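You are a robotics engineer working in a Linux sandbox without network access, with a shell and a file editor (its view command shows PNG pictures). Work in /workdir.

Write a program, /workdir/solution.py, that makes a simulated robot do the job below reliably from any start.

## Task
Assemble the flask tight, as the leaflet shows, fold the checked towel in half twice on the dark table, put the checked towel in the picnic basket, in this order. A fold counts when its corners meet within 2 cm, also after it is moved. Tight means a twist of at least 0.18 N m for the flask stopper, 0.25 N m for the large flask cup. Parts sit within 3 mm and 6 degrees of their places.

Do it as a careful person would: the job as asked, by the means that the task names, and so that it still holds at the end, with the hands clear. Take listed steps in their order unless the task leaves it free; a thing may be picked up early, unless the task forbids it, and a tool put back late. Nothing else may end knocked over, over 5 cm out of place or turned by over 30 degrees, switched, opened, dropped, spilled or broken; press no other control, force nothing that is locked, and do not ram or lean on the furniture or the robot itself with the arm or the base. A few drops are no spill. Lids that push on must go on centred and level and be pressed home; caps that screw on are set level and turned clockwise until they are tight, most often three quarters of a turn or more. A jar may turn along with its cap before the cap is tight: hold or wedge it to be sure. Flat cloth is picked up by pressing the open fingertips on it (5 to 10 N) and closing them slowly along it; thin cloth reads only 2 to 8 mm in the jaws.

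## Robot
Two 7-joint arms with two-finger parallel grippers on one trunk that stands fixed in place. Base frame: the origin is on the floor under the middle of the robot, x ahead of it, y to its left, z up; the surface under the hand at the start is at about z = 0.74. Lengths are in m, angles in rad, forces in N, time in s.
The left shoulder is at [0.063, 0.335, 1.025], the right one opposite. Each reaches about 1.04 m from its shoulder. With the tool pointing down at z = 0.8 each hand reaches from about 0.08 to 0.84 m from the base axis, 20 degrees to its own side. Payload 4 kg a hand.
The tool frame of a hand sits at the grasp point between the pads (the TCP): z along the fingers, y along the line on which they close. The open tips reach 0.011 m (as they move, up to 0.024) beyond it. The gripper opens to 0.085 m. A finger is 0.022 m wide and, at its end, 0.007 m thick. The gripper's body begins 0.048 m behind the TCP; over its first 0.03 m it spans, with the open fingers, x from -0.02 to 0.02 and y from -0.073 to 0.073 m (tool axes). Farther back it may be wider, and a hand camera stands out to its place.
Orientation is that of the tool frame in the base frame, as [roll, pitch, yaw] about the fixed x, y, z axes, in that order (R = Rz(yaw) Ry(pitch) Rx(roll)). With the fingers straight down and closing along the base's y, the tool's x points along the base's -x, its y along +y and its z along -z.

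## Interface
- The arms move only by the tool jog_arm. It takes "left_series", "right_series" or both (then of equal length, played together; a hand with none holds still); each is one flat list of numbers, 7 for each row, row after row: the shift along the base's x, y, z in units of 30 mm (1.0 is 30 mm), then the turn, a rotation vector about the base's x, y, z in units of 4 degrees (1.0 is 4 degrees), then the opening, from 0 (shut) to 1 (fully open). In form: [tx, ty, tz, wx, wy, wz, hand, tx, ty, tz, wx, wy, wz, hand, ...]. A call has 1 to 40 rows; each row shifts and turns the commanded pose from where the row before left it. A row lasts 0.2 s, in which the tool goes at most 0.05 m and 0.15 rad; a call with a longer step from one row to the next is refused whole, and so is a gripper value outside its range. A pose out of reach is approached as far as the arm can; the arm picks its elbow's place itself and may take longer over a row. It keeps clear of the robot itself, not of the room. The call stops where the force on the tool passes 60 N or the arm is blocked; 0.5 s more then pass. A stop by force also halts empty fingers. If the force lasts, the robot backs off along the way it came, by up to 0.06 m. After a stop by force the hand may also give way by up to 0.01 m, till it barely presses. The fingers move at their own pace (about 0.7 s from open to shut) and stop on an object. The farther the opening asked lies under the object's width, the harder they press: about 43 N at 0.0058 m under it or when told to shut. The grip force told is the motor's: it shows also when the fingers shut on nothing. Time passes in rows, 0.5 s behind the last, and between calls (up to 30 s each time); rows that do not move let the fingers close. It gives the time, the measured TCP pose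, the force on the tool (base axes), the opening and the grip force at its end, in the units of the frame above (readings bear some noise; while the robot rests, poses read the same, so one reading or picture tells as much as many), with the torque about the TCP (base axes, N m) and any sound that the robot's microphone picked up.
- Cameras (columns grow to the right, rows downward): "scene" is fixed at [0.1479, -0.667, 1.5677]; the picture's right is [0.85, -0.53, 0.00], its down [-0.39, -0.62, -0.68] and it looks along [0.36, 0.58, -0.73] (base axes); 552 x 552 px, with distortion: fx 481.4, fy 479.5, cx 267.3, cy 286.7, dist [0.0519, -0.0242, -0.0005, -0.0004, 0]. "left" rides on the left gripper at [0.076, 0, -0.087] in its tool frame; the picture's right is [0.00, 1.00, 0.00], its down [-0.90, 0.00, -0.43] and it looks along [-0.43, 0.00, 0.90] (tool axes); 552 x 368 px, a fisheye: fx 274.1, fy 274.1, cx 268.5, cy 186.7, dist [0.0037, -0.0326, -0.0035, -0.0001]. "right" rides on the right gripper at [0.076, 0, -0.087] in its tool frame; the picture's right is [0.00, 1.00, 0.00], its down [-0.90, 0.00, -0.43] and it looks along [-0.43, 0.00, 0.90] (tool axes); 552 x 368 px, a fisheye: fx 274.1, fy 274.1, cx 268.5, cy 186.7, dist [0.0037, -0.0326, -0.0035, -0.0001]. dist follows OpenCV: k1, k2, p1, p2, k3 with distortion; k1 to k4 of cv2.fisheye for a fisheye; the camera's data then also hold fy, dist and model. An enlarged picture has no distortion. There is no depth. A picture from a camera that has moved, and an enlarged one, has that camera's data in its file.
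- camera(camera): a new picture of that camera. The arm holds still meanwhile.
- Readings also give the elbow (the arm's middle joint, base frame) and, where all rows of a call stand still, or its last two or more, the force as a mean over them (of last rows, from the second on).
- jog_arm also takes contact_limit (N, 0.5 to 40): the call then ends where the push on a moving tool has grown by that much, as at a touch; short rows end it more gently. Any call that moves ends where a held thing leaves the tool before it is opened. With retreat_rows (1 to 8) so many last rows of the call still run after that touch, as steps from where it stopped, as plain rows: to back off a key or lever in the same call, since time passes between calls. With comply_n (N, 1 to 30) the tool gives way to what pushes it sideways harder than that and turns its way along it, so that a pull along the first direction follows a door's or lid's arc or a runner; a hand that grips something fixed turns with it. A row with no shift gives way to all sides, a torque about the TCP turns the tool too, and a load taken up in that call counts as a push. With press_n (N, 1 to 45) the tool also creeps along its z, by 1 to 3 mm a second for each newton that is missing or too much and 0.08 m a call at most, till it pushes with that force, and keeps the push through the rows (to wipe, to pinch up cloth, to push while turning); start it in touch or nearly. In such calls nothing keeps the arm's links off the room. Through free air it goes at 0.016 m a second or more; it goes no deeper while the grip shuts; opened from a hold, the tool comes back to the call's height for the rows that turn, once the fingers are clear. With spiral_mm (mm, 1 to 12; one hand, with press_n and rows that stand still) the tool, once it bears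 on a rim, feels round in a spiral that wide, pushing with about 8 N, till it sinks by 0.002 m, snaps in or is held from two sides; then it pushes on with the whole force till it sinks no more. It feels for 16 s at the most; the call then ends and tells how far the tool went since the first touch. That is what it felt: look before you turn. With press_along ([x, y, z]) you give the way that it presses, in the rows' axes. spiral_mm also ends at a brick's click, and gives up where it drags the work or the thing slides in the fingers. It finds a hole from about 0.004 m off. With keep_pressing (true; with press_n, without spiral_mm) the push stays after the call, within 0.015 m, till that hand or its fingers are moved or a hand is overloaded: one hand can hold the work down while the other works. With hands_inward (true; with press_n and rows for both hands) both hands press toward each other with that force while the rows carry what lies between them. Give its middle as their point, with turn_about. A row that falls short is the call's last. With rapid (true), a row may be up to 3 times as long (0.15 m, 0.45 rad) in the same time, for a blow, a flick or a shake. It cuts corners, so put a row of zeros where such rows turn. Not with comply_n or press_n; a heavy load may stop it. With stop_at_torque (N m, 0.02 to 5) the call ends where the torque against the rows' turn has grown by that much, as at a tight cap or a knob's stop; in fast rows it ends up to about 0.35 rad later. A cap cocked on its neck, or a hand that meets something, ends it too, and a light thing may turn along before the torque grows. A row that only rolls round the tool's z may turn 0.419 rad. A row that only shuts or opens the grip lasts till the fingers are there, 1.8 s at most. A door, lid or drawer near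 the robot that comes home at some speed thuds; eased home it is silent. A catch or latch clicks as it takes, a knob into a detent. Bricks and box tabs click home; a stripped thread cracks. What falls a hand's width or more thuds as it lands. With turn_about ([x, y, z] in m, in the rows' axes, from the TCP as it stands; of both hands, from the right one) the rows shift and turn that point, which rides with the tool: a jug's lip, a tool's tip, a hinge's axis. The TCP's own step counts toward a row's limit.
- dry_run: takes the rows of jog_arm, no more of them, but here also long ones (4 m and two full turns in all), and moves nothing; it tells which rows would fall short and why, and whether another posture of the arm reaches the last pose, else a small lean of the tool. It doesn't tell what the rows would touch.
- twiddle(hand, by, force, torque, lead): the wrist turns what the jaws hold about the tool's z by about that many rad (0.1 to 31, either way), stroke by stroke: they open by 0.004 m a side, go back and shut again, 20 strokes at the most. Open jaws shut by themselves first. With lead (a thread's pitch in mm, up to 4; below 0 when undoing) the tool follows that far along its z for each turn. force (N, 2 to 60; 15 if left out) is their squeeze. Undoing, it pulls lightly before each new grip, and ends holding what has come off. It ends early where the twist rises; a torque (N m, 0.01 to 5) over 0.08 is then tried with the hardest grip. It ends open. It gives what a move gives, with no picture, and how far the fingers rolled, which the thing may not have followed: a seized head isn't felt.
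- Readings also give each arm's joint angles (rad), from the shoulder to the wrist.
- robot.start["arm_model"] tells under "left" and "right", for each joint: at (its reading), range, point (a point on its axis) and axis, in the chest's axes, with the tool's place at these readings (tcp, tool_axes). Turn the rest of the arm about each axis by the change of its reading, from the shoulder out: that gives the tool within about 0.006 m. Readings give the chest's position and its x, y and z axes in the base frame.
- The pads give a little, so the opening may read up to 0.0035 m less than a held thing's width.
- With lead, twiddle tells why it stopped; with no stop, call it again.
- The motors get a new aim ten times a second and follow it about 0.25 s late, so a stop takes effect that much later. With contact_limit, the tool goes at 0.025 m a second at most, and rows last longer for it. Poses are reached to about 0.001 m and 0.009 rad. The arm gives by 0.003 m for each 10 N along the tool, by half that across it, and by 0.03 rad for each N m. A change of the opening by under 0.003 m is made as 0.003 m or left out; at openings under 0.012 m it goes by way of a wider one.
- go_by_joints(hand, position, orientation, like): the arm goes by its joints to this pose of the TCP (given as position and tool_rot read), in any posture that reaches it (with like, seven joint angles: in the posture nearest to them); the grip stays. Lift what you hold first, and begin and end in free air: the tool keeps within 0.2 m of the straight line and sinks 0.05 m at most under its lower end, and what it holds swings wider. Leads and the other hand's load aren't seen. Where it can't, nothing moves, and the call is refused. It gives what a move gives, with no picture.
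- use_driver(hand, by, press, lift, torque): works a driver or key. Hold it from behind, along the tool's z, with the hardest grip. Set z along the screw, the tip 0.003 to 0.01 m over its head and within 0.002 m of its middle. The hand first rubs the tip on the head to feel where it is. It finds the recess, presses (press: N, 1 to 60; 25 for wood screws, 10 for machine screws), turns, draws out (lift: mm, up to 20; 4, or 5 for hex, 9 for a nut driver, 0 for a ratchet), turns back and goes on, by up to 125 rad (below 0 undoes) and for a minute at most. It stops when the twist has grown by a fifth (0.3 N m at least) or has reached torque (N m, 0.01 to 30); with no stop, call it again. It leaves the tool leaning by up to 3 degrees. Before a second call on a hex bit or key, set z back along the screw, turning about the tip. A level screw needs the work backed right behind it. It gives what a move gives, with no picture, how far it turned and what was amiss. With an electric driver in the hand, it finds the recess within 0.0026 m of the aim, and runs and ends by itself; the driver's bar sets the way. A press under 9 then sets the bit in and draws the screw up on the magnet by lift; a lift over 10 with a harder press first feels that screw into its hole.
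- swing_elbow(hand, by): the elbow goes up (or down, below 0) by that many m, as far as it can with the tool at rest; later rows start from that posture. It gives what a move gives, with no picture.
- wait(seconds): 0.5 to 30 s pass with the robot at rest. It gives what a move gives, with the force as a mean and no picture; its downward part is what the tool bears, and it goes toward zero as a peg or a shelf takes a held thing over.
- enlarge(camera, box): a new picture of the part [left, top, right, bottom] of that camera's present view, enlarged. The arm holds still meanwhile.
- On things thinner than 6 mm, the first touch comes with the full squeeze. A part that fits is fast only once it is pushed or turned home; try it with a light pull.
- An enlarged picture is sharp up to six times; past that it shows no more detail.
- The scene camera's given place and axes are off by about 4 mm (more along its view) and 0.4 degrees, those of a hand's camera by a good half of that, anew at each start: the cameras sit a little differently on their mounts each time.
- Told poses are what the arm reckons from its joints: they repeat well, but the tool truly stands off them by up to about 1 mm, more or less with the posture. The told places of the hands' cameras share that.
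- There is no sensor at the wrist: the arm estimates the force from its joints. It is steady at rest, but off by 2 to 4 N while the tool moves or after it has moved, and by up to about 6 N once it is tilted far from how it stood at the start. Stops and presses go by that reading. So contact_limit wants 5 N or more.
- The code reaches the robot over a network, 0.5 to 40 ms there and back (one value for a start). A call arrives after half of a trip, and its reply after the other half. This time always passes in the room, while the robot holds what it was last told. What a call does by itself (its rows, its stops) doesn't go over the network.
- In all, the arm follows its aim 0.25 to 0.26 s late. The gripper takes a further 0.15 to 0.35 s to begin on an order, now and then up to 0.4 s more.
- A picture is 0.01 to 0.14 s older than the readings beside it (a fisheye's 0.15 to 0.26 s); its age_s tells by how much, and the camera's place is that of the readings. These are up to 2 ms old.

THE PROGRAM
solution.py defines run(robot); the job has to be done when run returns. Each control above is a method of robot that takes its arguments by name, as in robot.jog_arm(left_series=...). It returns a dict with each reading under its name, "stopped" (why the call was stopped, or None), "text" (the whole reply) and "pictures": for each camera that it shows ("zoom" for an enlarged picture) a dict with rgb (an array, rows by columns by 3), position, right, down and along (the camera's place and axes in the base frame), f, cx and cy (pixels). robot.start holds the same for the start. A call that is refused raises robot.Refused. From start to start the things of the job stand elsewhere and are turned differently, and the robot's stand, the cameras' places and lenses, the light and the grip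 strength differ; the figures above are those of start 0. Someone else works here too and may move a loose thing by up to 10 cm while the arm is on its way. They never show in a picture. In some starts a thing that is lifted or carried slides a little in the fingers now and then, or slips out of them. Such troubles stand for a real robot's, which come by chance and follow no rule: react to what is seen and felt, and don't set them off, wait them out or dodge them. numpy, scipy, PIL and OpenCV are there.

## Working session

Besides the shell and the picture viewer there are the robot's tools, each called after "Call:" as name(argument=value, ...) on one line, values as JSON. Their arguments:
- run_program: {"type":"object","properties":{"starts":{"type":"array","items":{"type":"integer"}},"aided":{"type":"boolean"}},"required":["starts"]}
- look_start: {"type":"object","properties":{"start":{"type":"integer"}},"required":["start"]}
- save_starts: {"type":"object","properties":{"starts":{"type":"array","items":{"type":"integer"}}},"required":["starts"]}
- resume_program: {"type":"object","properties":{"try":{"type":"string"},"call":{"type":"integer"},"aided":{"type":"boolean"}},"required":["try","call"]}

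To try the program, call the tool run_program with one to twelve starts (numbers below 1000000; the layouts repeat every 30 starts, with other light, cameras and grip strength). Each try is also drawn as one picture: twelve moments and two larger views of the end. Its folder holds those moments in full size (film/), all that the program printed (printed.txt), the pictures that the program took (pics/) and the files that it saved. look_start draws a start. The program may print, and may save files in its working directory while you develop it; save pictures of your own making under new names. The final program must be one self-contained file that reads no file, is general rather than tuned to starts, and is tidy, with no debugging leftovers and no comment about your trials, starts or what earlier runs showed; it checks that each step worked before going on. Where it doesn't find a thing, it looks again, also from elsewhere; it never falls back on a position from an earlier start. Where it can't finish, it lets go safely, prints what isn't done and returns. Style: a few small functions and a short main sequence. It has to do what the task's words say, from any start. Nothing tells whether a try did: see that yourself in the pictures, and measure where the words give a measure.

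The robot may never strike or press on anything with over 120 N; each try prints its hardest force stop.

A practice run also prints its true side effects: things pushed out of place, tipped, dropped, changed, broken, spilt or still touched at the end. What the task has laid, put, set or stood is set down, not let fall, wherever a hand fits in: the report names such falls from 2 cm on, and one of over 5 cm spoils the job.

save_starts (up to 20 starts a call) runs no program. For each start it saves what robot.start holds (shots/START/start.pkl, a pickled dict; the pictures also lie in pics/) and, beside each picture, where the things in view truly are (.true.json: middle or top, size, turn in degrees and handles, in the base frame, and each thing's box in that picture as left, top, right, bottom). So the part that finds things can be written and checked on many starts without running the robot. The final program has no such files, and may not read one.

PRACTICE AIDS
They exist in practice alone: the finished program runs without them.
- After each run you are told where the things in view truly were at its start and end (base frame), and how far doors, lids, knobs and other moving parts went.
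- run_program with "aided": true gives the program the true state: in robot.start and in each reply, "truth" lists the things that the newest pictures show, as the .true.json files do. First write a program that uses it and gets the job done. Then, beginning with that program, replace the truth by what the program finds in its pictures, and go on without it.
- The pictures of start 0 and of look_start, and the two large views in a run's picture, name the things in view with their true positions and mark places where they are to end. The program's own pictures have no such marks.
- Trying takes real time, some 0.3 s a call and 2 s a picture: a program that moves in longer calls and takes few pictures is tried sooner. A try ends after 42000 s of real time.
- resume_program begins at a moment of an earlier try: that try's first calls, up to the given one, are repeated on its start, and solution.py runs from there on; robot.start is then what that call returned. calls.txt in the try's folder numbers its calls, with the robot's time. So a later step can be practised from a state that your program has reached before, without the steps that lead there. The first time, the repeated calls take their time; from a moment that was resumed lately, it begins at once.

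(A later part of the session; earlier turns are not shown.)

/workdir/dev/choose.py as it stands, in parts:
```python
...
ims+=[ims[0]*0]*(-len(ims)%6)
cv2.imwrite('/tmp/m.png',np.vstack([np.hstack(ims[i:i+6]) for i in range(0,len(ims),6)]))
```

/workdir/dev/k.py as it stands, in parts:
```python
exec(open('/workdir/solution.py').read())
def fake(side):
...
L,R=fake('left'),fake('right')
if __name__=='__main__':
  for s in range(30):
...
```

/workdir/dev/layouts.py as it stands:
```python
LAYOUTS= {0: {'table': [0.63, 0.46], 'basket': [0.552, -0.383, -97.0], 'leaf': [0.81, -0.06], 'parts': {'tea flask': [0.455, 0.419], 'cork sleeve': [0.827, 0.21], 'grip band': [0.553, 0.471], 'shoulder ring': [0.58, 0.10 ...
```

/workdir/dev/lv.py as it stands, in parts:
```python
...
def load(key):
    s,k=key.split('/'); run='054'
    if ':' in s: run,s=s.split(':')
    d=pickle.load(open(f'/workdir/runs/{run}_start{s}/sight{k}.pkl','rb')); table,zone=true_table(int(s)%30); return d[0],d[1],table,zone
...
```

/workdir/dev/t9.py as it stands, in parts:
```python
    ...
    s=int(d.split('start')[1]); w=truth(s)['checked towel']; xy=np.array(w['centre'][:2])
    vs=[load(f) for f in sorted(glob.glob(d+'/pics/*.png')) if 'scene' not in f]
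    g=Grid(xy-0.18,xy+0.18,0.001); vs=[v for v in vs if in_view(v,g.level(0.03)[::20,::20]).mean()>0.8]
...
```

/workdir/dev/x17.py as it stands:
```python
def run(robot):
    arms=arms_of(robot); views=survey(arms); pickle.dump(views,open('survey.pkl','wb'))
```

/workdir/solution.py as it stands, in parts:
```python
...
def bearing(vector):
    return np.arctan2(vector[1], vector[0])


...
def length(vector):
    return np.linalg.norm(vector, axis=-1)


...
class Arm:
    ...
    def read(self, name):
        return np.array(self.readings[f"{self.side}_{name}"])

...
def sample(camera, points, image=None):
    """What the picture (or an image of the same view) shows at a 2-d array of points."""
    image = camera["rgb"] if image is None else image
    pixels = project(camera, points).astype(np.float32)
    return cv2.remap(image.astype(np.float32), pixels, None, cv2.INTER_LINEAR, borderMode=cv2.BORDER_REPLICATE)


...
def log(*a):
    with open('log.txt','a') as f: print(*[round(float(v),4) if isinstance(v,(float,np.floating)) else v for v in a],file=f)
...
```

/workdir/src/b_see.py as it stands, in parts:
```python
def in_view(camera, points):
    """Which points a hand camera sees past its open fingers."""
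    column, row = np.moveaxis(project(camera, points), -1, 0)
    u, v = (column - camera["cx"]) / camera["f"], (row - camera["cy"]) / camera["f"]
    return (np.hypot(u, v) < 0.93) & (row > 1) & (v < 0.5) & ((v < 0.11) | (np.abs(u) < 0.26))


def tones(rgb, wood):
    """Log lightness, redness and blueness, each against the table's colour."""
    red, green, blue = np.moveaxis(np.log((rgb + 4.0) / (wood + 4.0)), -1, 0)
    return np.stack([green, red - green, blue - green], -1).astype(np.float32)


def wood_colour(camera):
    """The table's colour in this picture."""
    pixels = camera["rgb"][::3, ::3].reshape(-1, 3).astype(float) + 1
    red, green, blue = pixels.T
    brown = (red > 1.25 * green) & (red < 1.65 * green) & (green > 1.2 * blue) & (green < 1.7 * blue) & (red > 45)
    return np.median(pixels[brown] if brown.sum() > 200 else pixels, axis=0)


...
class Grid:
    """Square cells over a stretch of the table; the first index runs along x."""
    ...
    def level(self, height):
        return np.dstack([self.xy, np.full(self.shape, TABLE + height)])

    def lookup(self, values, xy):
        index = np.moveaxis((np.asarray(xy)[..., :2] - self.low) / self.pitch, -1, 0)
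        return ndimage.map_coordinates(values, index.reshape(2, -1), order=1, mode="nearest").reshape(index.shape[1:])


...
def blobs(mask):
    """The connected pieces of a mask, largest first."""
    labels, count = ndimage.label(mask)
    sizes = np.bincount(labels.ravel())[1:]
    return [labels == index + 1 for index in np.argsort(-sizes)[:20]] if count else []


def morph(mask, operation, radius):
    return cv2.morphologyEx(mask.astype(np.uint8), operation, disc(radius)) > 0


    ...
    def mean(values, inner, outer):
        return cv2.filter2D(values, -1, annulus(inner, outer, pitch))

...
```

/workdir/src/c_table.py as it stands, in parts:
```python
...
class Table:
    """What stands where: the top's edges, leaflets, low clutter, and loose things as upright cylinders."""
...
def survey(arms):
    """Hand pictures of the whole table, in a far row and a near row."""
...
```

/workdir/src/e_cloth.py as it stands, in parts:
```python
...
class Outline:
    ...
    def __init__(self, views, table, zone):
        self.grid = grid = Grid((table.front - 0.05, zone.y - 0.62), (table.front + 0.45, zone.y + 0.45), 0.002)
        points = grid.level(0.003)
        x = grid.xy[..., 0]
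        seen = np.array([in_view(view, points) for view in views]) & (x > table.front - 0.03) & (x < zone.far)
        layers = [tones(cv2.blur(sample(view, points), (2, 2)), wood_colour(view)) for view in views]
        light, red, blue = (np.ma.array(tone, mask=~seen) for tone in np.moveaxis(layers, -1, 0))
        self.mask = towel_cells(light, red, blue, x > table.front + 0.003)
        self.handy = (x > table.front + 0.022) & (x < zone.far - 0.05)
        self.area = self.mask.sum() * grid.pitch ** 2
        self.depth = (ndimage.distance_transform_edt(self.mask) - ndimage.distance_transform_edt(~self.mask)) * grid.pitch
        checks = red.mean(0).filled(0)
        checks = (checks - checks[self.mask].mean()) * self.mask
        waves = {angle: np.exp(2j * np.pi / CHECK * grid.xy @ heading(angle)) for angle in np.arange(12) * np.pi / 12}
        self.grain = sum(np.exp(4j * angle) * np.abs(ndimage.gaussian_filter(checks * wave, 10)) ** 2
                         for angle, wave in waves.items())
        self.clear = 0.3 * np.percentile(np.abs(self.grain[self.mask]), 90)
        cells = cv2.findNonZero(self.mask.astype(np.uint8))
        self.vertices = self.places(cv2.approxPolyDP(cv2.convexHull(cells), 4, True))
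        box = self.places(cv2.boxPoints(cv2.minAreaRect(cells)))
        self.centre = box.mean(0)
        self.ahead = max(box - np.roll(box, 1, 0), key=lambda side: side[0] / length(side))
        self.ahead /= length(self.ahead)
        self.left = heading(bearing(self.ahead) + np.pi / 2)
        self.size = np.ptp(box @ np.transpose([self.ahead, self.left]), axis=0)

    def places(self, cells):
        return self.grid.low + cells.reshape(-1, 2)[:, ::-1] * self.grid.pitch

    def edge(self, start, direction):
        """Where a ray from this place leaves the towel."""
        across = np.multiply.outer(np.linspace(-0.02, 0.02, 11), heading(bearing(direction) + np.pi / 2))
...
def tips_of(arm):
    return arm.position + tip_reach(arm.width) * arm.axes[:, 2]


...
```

```bash
cd /workdir && cat >> src/c_table.py <<'E'


def find_basket(views):
    """The middle of the wicker basket and the bearing of its long side, or None."""
    grid = Grid((0.15, -1.15), (0.95, 0.15), 0.004)
    rim = grid.level(0.05)
    weights = np.array([in_view(view, rim) * ((view["position"][2] - rim[..., 2]) / length(view["position"] - rim)) ** 4
                        for view in views])
    wicker = [cv2.blur(tones(sample(view, rim), wood_colour(view))[..., 1:].sum(-1), (3, 3)) < -0.22 for view in views]
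    pieces = blobs(morph((weights * wicker).sum(0) > 0.5 * weights.sum(0), cv2.MORPH_OPEN, 3))
    if not pieces:
        return None
    box = grid.places(cv2.boxPoints(cv2.minAreaRect(cv2.findNonZero(pieces[0].astype(np.uint8)))))
    short, long = sorted((box[1] - box[0], box[2] - box[1]), key=length)
    log("basket", box.mean(0), length(short), length(long))
    if abs(length(short) - 0.21) > 0.03 or abs(length(long) - 0.295) > 0.03:
        return None
    return box.mean(0), bearing(long * np.sign(long[0]))
E
python3 - <<'E'
s=open('/workdir/src/b_see.py').read()
s=s.replace('''    def lookup(self, values, xy):''','''    def places(self, cells):
        """Where these cells lie, given in OpenCV's order."""
        return self.low + cells.reshape(-1, 2)[:, ::-1] * self.pitch

    def lookup(self, values, xy):''')
open('/workdir/src/b_see.py','w').write(s)
s=open('/workdir/src/e_cloth.py').read()
s=s.replace('''    def places(self, cells):
        return self.grid.low + cells.reshape(-1, 2)[:, ::-1] * self.grid.pitch

''','').replace("self.places(","grid.places(")
open('/workdir/src/e_cloth.py','w').write(s)
E
./mk.sh dev/layouts.py dev/cloth.py dev/x17.py
cat > dev/sv.py <<'E'
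import sys,glob,pickle,json,os
exec(open('/workdir/solution.py').read())
def surveys():
    out={}
    for f in sorted(glob.glob('/workdir/runs/*/survey.pkl')): out[f.split('/')[3].replace('_start',':')]=f
    for s in (21,22,29): out[f'017:{s}']=f'/workdir/runs/017_start{s}'
    return out
def get(f):
    if f.endswith('pkl'): return pickle.load(open(f,'rb'))
    vs=[]
    for p in sorted(glob.glob(f+'/pics/*.png'))[5:21]:
        c=json.load(open(p.replace('.png','.json')))
        for k in('position','right','down','along'): c[k]=np.array(c[k],float)
        c['rgb']=cv2.imread(p)[:,:,::-1].copy(); vs.append(c)
    return vs
def mosaic(views,g,h=0):
    P=g.level(h); w=np.array([in_view(v,P)*((v['position'][2]-P[...,2])/length(v['position']-P))**30 for v in views])
    return (sum(sample(v,P)*130/wood_colour(v)[1]*k[...,None] for v,k in zip(views,w))/(w.sum(0)[...,None]+1e-12)).clip(0,255)[...,::-1].astype(np.uint8)
if __name__=='__main__':
  ims=[]
  for key,f in surveys().items():
    if sys.argv[1:] and key not in sys.argv[1:]: continue
    views=get(f); s=int(key.split(':')[1])%30; Y=LAYOUTS[s]; t=Table(views); out=[]; log=lambda *a:out.extend(a); b=find_basket(views); x=t.grid.xy[...,0]
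    lf=t.tall&(abs(t.grid.xy[...,1]-Y['leaf'][1])<0.25)
    print(key,'front %.3f back %.3f'%(t.front-Y['table'][0]+0.25,t.back-Y['table'][0]-0.25),'foot',lf.any() and round(x[lf].min()-Y['leaf'][0],3),'basket',b and (np.round(b[0]-Y['basket'][:2],3),round(np.degrees(b[1])-90-Y['basket'][2])),np.round(out[2:],3))
    g=Grid((0.2,-1.05),(0.95,0.85),0.0033); im=mosaic(views,g)
    for m,c in((t.tall,(255,0,0)),(t.clutter,(0,255,0))):
        m=t.grid.lookup(m*1.0,g.xy)>0.5; im[m&~morph(m,cv2.MORPH_ERODE,1)]=c if c[0] else np.where(t.grid.lookup(t.tall*1.0,g.xy)[m&~morph(m,cv2.MORPH_ERODE,1)][:,None]>0.5,(255,0,0),c)
    im=im[::-1,::-1].copy(); cv2.putText(im,key,(2,12),0,0.45,(255,255,0),1); ims.append(im)
  ims+=[ims[0]*0]*(-len(ims)%3)
  cv2.imwrite('/tmp/m.png',np.vstack([np.hstack(ims[i:i+3]) for i in range(0,len(ims),3)]))
E
time python3 dev/sv.py
```

```text
055:30 front -0.010 back 0.005 foot -0.075 basket None [0.04 0.06]
055:31 front -0.015 back 0.005 foot -0.069 basket None [0.052 0.052]
055:32 front -0.010 back 0.000 foot -0.067 basket None [0.032 0.06 ]
055:33 front -0.010 back 0.005 foot -0.069 basket None [0.024 0.056]
055:34 front -0.010 back 0.010 foot -0.069 basket None [0.032 0.06 ]
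055:35 front -0.005 back 0.010 foot -0.065 basket None [0.072 0.132]
055:36 front -0.010 back -0.005 foot -0.088 basket None [0.028 0.048]
055:37 front -0.010 back 0.010 foot -0.069 basket None [0.04 0.06]
055:38 front -0.010 back 0.015 foot -0.065 basket None [0.064 0.128]
055:39 front -0.010 back 0.005 foot -0.067 basket None [0.052 0.06 ]
017:21 front -0.010 back 0.010 foot -0.069 basket None [0.06  0.069]
017:22 front -0.005 back 0.005 foot -0.09 basket None [0.057 0.062]
017:29 front -0.015 back 0.000 foot -0.074 basket None [0.031 0.168]
real	0m9.116s
user	0m8.941s
sys	0m0.274s
```

View /tmp/m.png

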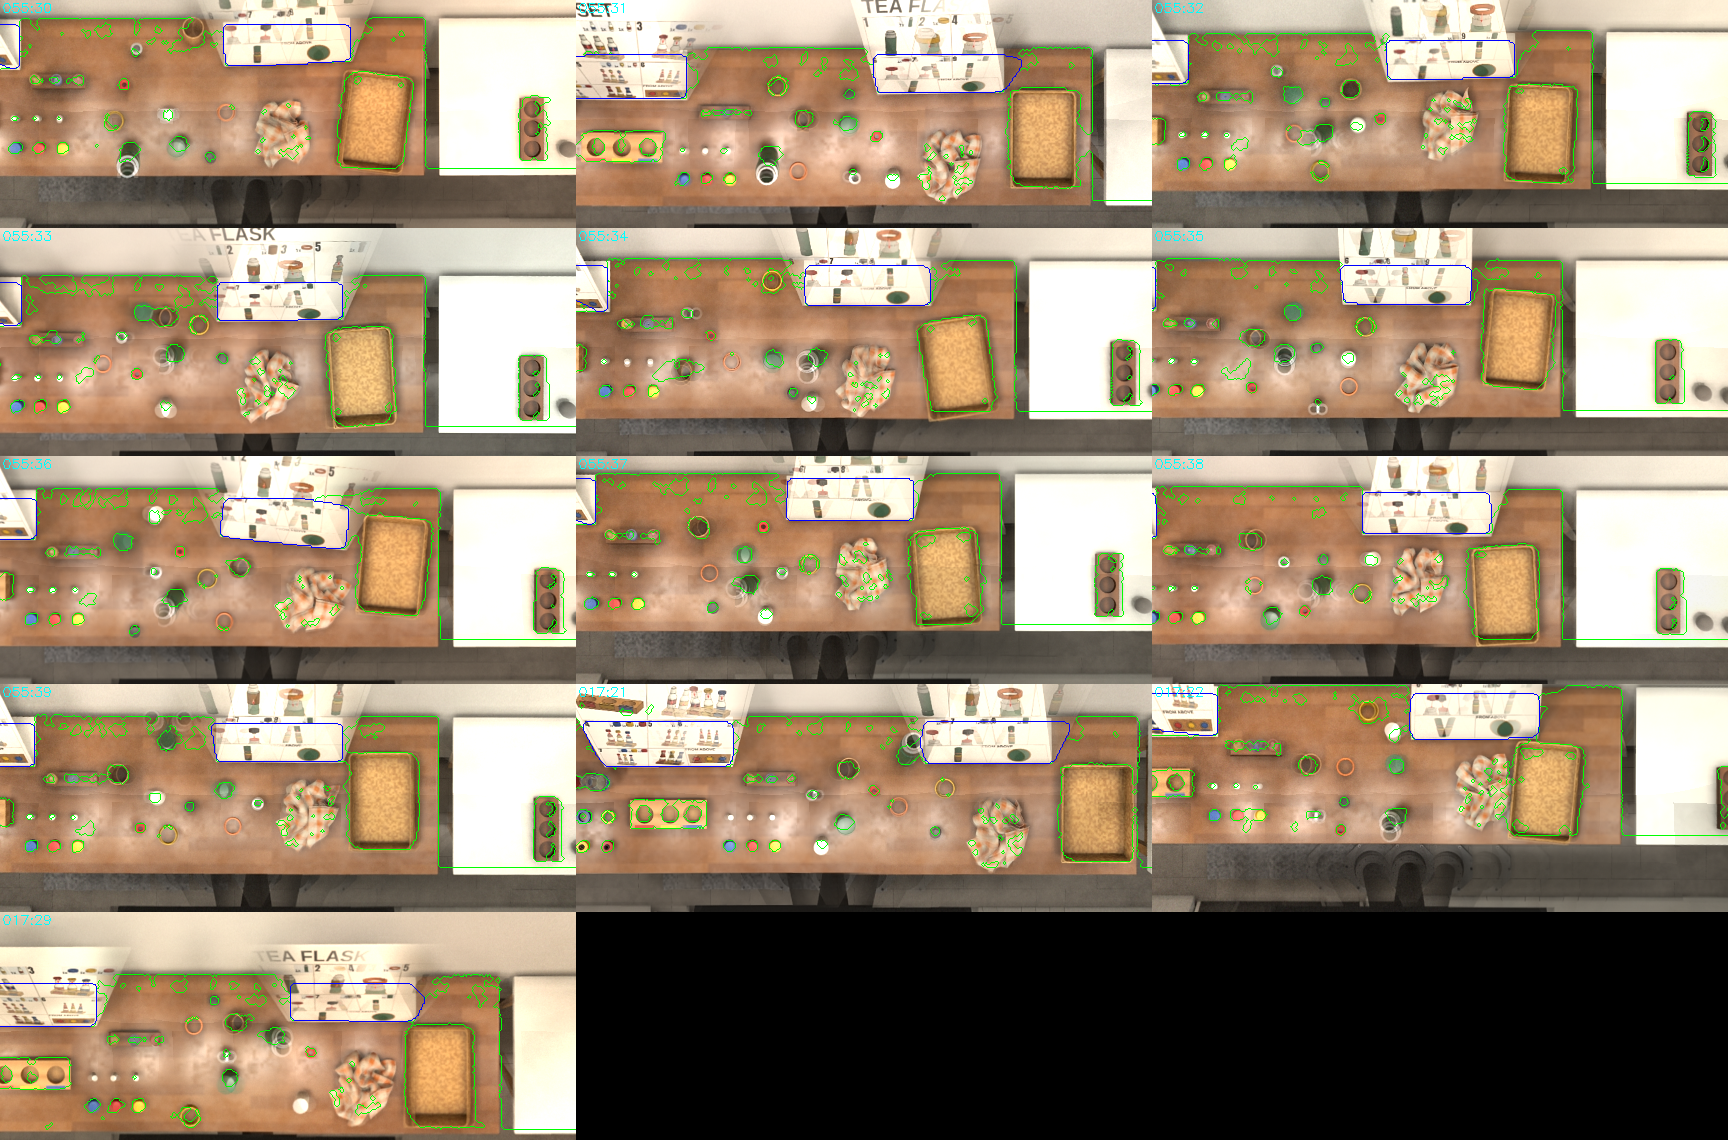

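```bash
cd /workdir; ls; wc -l src/*.py dev/*.py; cat src/a_core.py
```

```text
__pycache__
dev
log.txt
mk.sh
pics
runs
shots
solution.py
src
start0
   244 src/a_core.py
   135 src/b_see.py
   176 src/c_table.py
   336 src/d_flask.py
   317 src/e_cloth.py
   185 src/f_towel.py
    13 dev/brief.py
    24 dev/cam.py
    18 dev/choose.py
    92 dev/cloth.py
     4 dev/common.py
    21 dev/dbg.py
    11 dev/k.py
     1 dev/layouts.py
    31 dev/lib0.py
    14 dev/lv.py
    13 dev/mont.py
   170 dev/old_cloth.py
   278 dev/old_e_054.py
   157 dev/old_e_towel.py
   296 dev/old_e_unpinch.py
   161 dev/old_f_054.py
   147 dev/old_f_centre2.py
   153 dev/old_f_clamp.py
   162 dev/old_f_flip.py
   162 dev/old_f_flip2.py
   186 dev/old_f_foldback.py
   163 dev/old_f_ridge.py
   172 dev/old_f_tablead.py
    10 dev/re_outline.py
    11 dev/sights.py
    31 dev/sv.py
    13 dev/t1.py
    12 dev/t10.py
    11 dev/t11.py
    14 dev/t2.py
    23 dev/t3.py
    28 dev/t4.py
    13 dev/t5.py
    12 dev/t6.py
    11 dev/t7.py
    19 dev/t8.py
    18 dev/t9.py
    17 dev/tab.py
     1 dev/var.py
    58 dev/x1.py
    26 dev/x10.py
     7 dev/x11.py
     6 dev/x12.py
    19 dev/x13.py
    11 dev/x14.py
    14 dev/x15.py
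     8 dev/x16.py
     2 dev/x17.py
    10 dev/x2.py
    10 dev/x3.py
    10 dev/x4.py
     4 dev/x5.py
    27 dev/x6.py
    20 dev/x7.py
    16 dev/x8.py
     8 dev/x9.py
  4342 total
"""Assemble the tea flask, fold the checked towel twice and lay it in the picnic basket."""
from collections import namedtuple

import cv2
import numpy as np
from scipy import ndimage, optimize
from scipy.spatial.transform import Rotation

TABLE = 0.74                                # height of the table top
JAWS = 0.085                                # widest opening
LENS = np.array([0.076, 0.0, -0.087])       # hand camera in the tool frame
PALM = 0.047                                # from the TCP back to the gripper's body
UPPER, FORE = 0.421, 0.314                  # lengths of upper arm and forearm
UP = np.array([0.0, 0.0, 1.0])
FLIP = np.diag([1.0, -1.0, -1.0])


class Failure(Exception):
    """A step could not be done."""


class Mishap(Failure):
    """A step went wrong, but is worth another try."""


# ---------------------------------------------------------------- geometry

def at(xy, height):
    """The point that lies so high above the table."""
    return np.array([xy[0], xy[1], TABLE + height])


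def heading(angle):
    return np.array([np.cos(angle), np.sin(angle)])


def bearing(vector):
    return np.arctan2(vector[1], vector[0])


def wrap(angle):
    return (angle + np.pi) % (2 * np.pi) - np.pi


def length(vector):
    return np.linalg.norm(vector, axis=-1)


def tool_axes(attitude):
    """Tool frame for (yaw, pitch, roll). At zero it points down with its camera on the +x side;
    pitch swings the fingertips toward the camera's side, roll swings them to the left of it."""
    yaw, pitch, roll = attitude
    return Rotation.from_euler("ZYX", [yaw, -pitch, roll]).as_matrix() @ FLIP


def tip_reach(width):
    """How far the fingertips stand beyond the TCP at this opening."""
    return np.sqrt(0.0575 ** 2 - (width / 2 - 0.0052) ** 2) - 0.0333


# ---------------------------------------------------------------- arms

class Arm:
    """One arm with its gripper and camera; both arms share one dict of readings."""

    def __init__(self, robot, side, readings):
        self.robot, self.side, self.readings = robot, side, readings
        self.winding = -1 if side == "left" else 1
        self.shoulder = np.array([0.06, -0.33 * self.winding, 1.025])
        self.width = min(self.opening, JAWS)
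        self.lens_error = np.zeros(3)
        self.load = self.wood = None
        self.lens = self.picture()
        self.lens_axes = {name: self.axes.T @ self.lens[name] for name in ("right", "down", "along")}
        self.resync()

    def read(self, name):
        return np.array(self.readings[f"{self.side}_{name}"])

    @property
    def position(self):
        return self.read("position")

    @property
    def axes(self):
        return Rotation.from_euler("xyz", self.read("tool_rot")).as_matrix()

    @property
    def opening(self):
        return float(self.read("opening"))

    def call(self, control, **arguments):
        reply = getattr(self.robot, control)(**arguments)
        self.readings.update(reply)
        return reply

    def resync(self):
        """Take the measured pose as the commanded one, with the yaw wound as the last joint is."""
        yaw, pitch, roll = Rotation.from_matrix(self.axes @ FLIP).as_euler("ZYX")
        wrist = self.position - 0.31 * self.axes[:, 2]
        wound = bearing(wrist - self.read("elbow")) + self.winding * self.read("joint angles")[6]
        self.aim = self.position
        self.attitude = np.array([wound + wrap(yaw - wound), -pitch, roll])

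    def posture(self, position, attitude, margin=0.0):
        """The joint angles for a pose with the elbow straight up, or None if it is too near or too far."""
        axes = tool_axes(attitude)
        span = position - 0.31 * axes[:, 2] - self.shoulder
        reach = length(span)
        if not 0.245 + margin < reach < 0.735 - margin:
            return None
        lean = np.arccos(span[2] / reach) - np.arccos((reach ** 2 + UPPER ** 2 - FORE ** 2) / (2 * UPPER * reach))
        bend = np.arccos((reach ** 2 - UPPER ** 2 - FORE ** 2) / (2 * UPPER * FORE))
        forearm = Rotation.from_euler("ZY", [bearing(span), lean + bend])
        roll, flex, spin = (forearm.inv() * Rotation.from_matrix(axes @ np.diag([-1, -1, 1]))).as_euler("ZYZ")
        if abs(roll) > np.pi / 2:
            roll, flex, spin = wrap(roll + np.pi), -flex, wrap(spin + np.pi)
        return np.array([bearing(span) * self.winding, lean, 0, bend, -roll * self.winding, flex, -spin * self.winding])

    def reaches(self, position, attitude, margin=0.015):
        """Whether the arm gets to this pose with some play left in its joints."""
        joints = self.posture(position, attitude, margin)
        return joints is not None and abs(joints[5]) < 1.95 and abs(attitude[0] - joints[0] * self.winding) < 2.7

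    def swing(self, position, attitude):
        """Go to a pose by the joints, ending with the elbow up."""
        self.call("go_by_joints", hand=self.side, position=[float(value) for value in position],
                  orientation=Rotation.from_matrix(tool_axes(attitude)).as_euler("xyz").tolist(),
                  like=self.posture(position, attitude).tolist())
        self.aim, self.attitude = np.array(position), np.array(attitude)

    def rows(self, poses, widths=None):
        """Rows of jog_arm that lead through these (position, attitude) poses."""
        rows, here, axes = [], self.aim, tool_axes(self.attitude)
        for (position, attitude), width in zip(poses, widths or [self.width] * len(poses)):
            turned = tool_axes(attitude)
            turn = Rotation.from_matrix(turned @ axes.T).as_rotvec(degrees=True)
            rows += [*(position - here) / 0.03, *turn / 4, width / JAWS]
            here, axes = position, turned
        return [float(value) for value in rows]

    def line(self, position=None, attitude=None, step=0.04, count=None, start=None):
        """Evenly spaced poses from the present (or the given) pose to another."""
        here, held = start or (self.aim, self.attitude)
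        position = here if position is None else np.asarray(position, float)
        attitude = held if attitude is None else np.asarray(attitude, float)
        count = count or int(max(length(position - here) / step, np.abs(attitude - held).sum() / 0.14)) + 1
        return [(here + (position - here) * k / count, held + (attitude - held) * k / count)
                for k in range(1, count + 1)]

    def go(self, position=None, attitude=None, step=0.04, pause=0, **options):
        poses = self.line(position, attitude, step)
        return play({self: poses + poses[-1:] * pause}, **options)

    def grip(self, width):
        self.width = float(np.clip(width, 0, JAWS))
        return self.go()

    def settle(self, position, attitude):
        """Go to a pose and trim away what the joints' friction leaves over."""
        self.go(position, attitude, pause=1)
        for _ in range(4):
            miss = position - self.position
            lean = Rotation.from_matrix(tool_axes(attitude) @ self.axes.T).as_rotvec()
            if length(miss[:2]) < 0.0004 and length(lean[:2]) < 0.005:
                break
            row = [*0.7 * miss / 0.03, *0.5 * np.degrees(lean) / 4, self.width / JAWS]
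            self.call("jog_arm", **{f"{self.side}_series": [float(value) for value in row]})

    def picture(self):
        return self.call("camera", camera=self.side)["pictures"][self.side]

    def close_up(self, centre, radius):
        """An enlarged picture of the level disc around this point."""
        camera = dict(self.lens, position=self.position + self.axes @ LENS,
                      **{name: self.axes @ axis for name, axis in self.lens_axes.items()})
        outline = project(camera, centre + radius * SPOKES)
        box = np.clip([outline.min(0), outline.max(0)], 0, camera["rgb"].shape[1::-1]).ravel()
        return self.call("enlarge", camera=self.side, box=[int(v) for v in box])["pictures"]["zoom"]


def play(paths, **options):
    """Move one arm or both through their poses; True if all of them were reached."""
    count = max(map(len, paths.values()))
    paths = {arm: poses + poses[-1:] * (count - len(poses)) for arm, poses in paths.items()}
    for first in range(0, count, 40):
        part = {arm: poses[first:first + 40] for arm, poses in paths.items()}
        series = {f"{arm.side}_series": arm.rows(poses) for arm, poses in part.items()}
        reply = next(iter(paths)).call("jog_arm", **series, **options)
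        arrived = not reply["stopped"] and "out of reach" not in reply["text"]
        for arm, poses in part.items():
            arm.aim, arm.attitude = poses[-1]
            if not arrived or "press_n" in options:
                arm.resync()
        if not arrived:
            return False
    return True


# ---------------------------------------------------------------- pictures

SPOKES = np.array([[*heading(angle), 0] for angle in np.linspace(0, 2 * np.pi, 72, endpoint=False)])


def project(camera, points):
    """Pixel (column, row) of base-frame points."""
    offset = np.asarray(points) - camera["position"]
    x, y, z = (offset @ camera[name] for name in ("right", "down", "along"))
    if camera.get("model") == "fisheye":
        off_axis = np.hypot(x, y) + 1e-9
        angle = np.arctan2(off_axis, z)
        scale = angle * np.polyval([*camera["dist"][::-1], 1], angle ** 2) / off_axis
    else:
        scale = 1 / np.maximum(z, 1e-6)
    return np.stack([camera["cx"] + camera["f"] * x * scale,
                     camera["cy"] + camera.get("fy", camera["f"]) * y * scale], -1)


def sample(camera, points, image=None):
    """What the picture (or an image of the same view) shows at a 2-d array of points."""
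    image = camera["rgb"] if image is None else image
    pixels = project(camera, points).astype(np.float32)
    return cv2.remap(image.astype(np.float32), pixels, None, cv2.INTER_LINEAR, borderMode=cv2.BORDER_REPLICATE)


def rim_contrast(camera, centre, radii):
    """For each radius, how strongly the colour changes across that circle, all the way round."""
    polar = np.sqrt(sample(camera, centre + SPOKES[:, None] * radii[:, None]))
    return length(np.gradient(cv2.GaussianBlur(polar, (7, 1), 1.3), axis=1).mean(0))


def fit_rims(camera, guess, rims, span=0.006):
    """Centre of the level concentric rims near the guess, and how clear they are."""
    def contrast(shift, pitch):
        radii = np.arange(min(rims) - 0.0012, max(rims) + 0.0012, pitch)
        profile = rim_contrast(camera, guess + np.append(shift, 0) / 1000, radii)
        return sum(profile[np.abs(radii - rim) < 0.0007].max() for rim in rims)

    steps = np.arange(-span, span + 1e-6, 0.001) * 1000
    rough = max((np.array([x, y]) for x in steps for y in steps), key=lambda shift: contrast(shift, 0.0004))
    simplex = rough + [[0, 0], [0.5, 0], [0, 0.5]]
    best = optimize.minimize(lambda shift: -contrast(shift, 0.0001), rough, method="Nelder-Mead",
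                             options={"initial_simplex": simplex, "xatol": 0.02, "fatol": 1e-3})
    return guess + np.append(best.x, 0) / 1000, -best.fun
```

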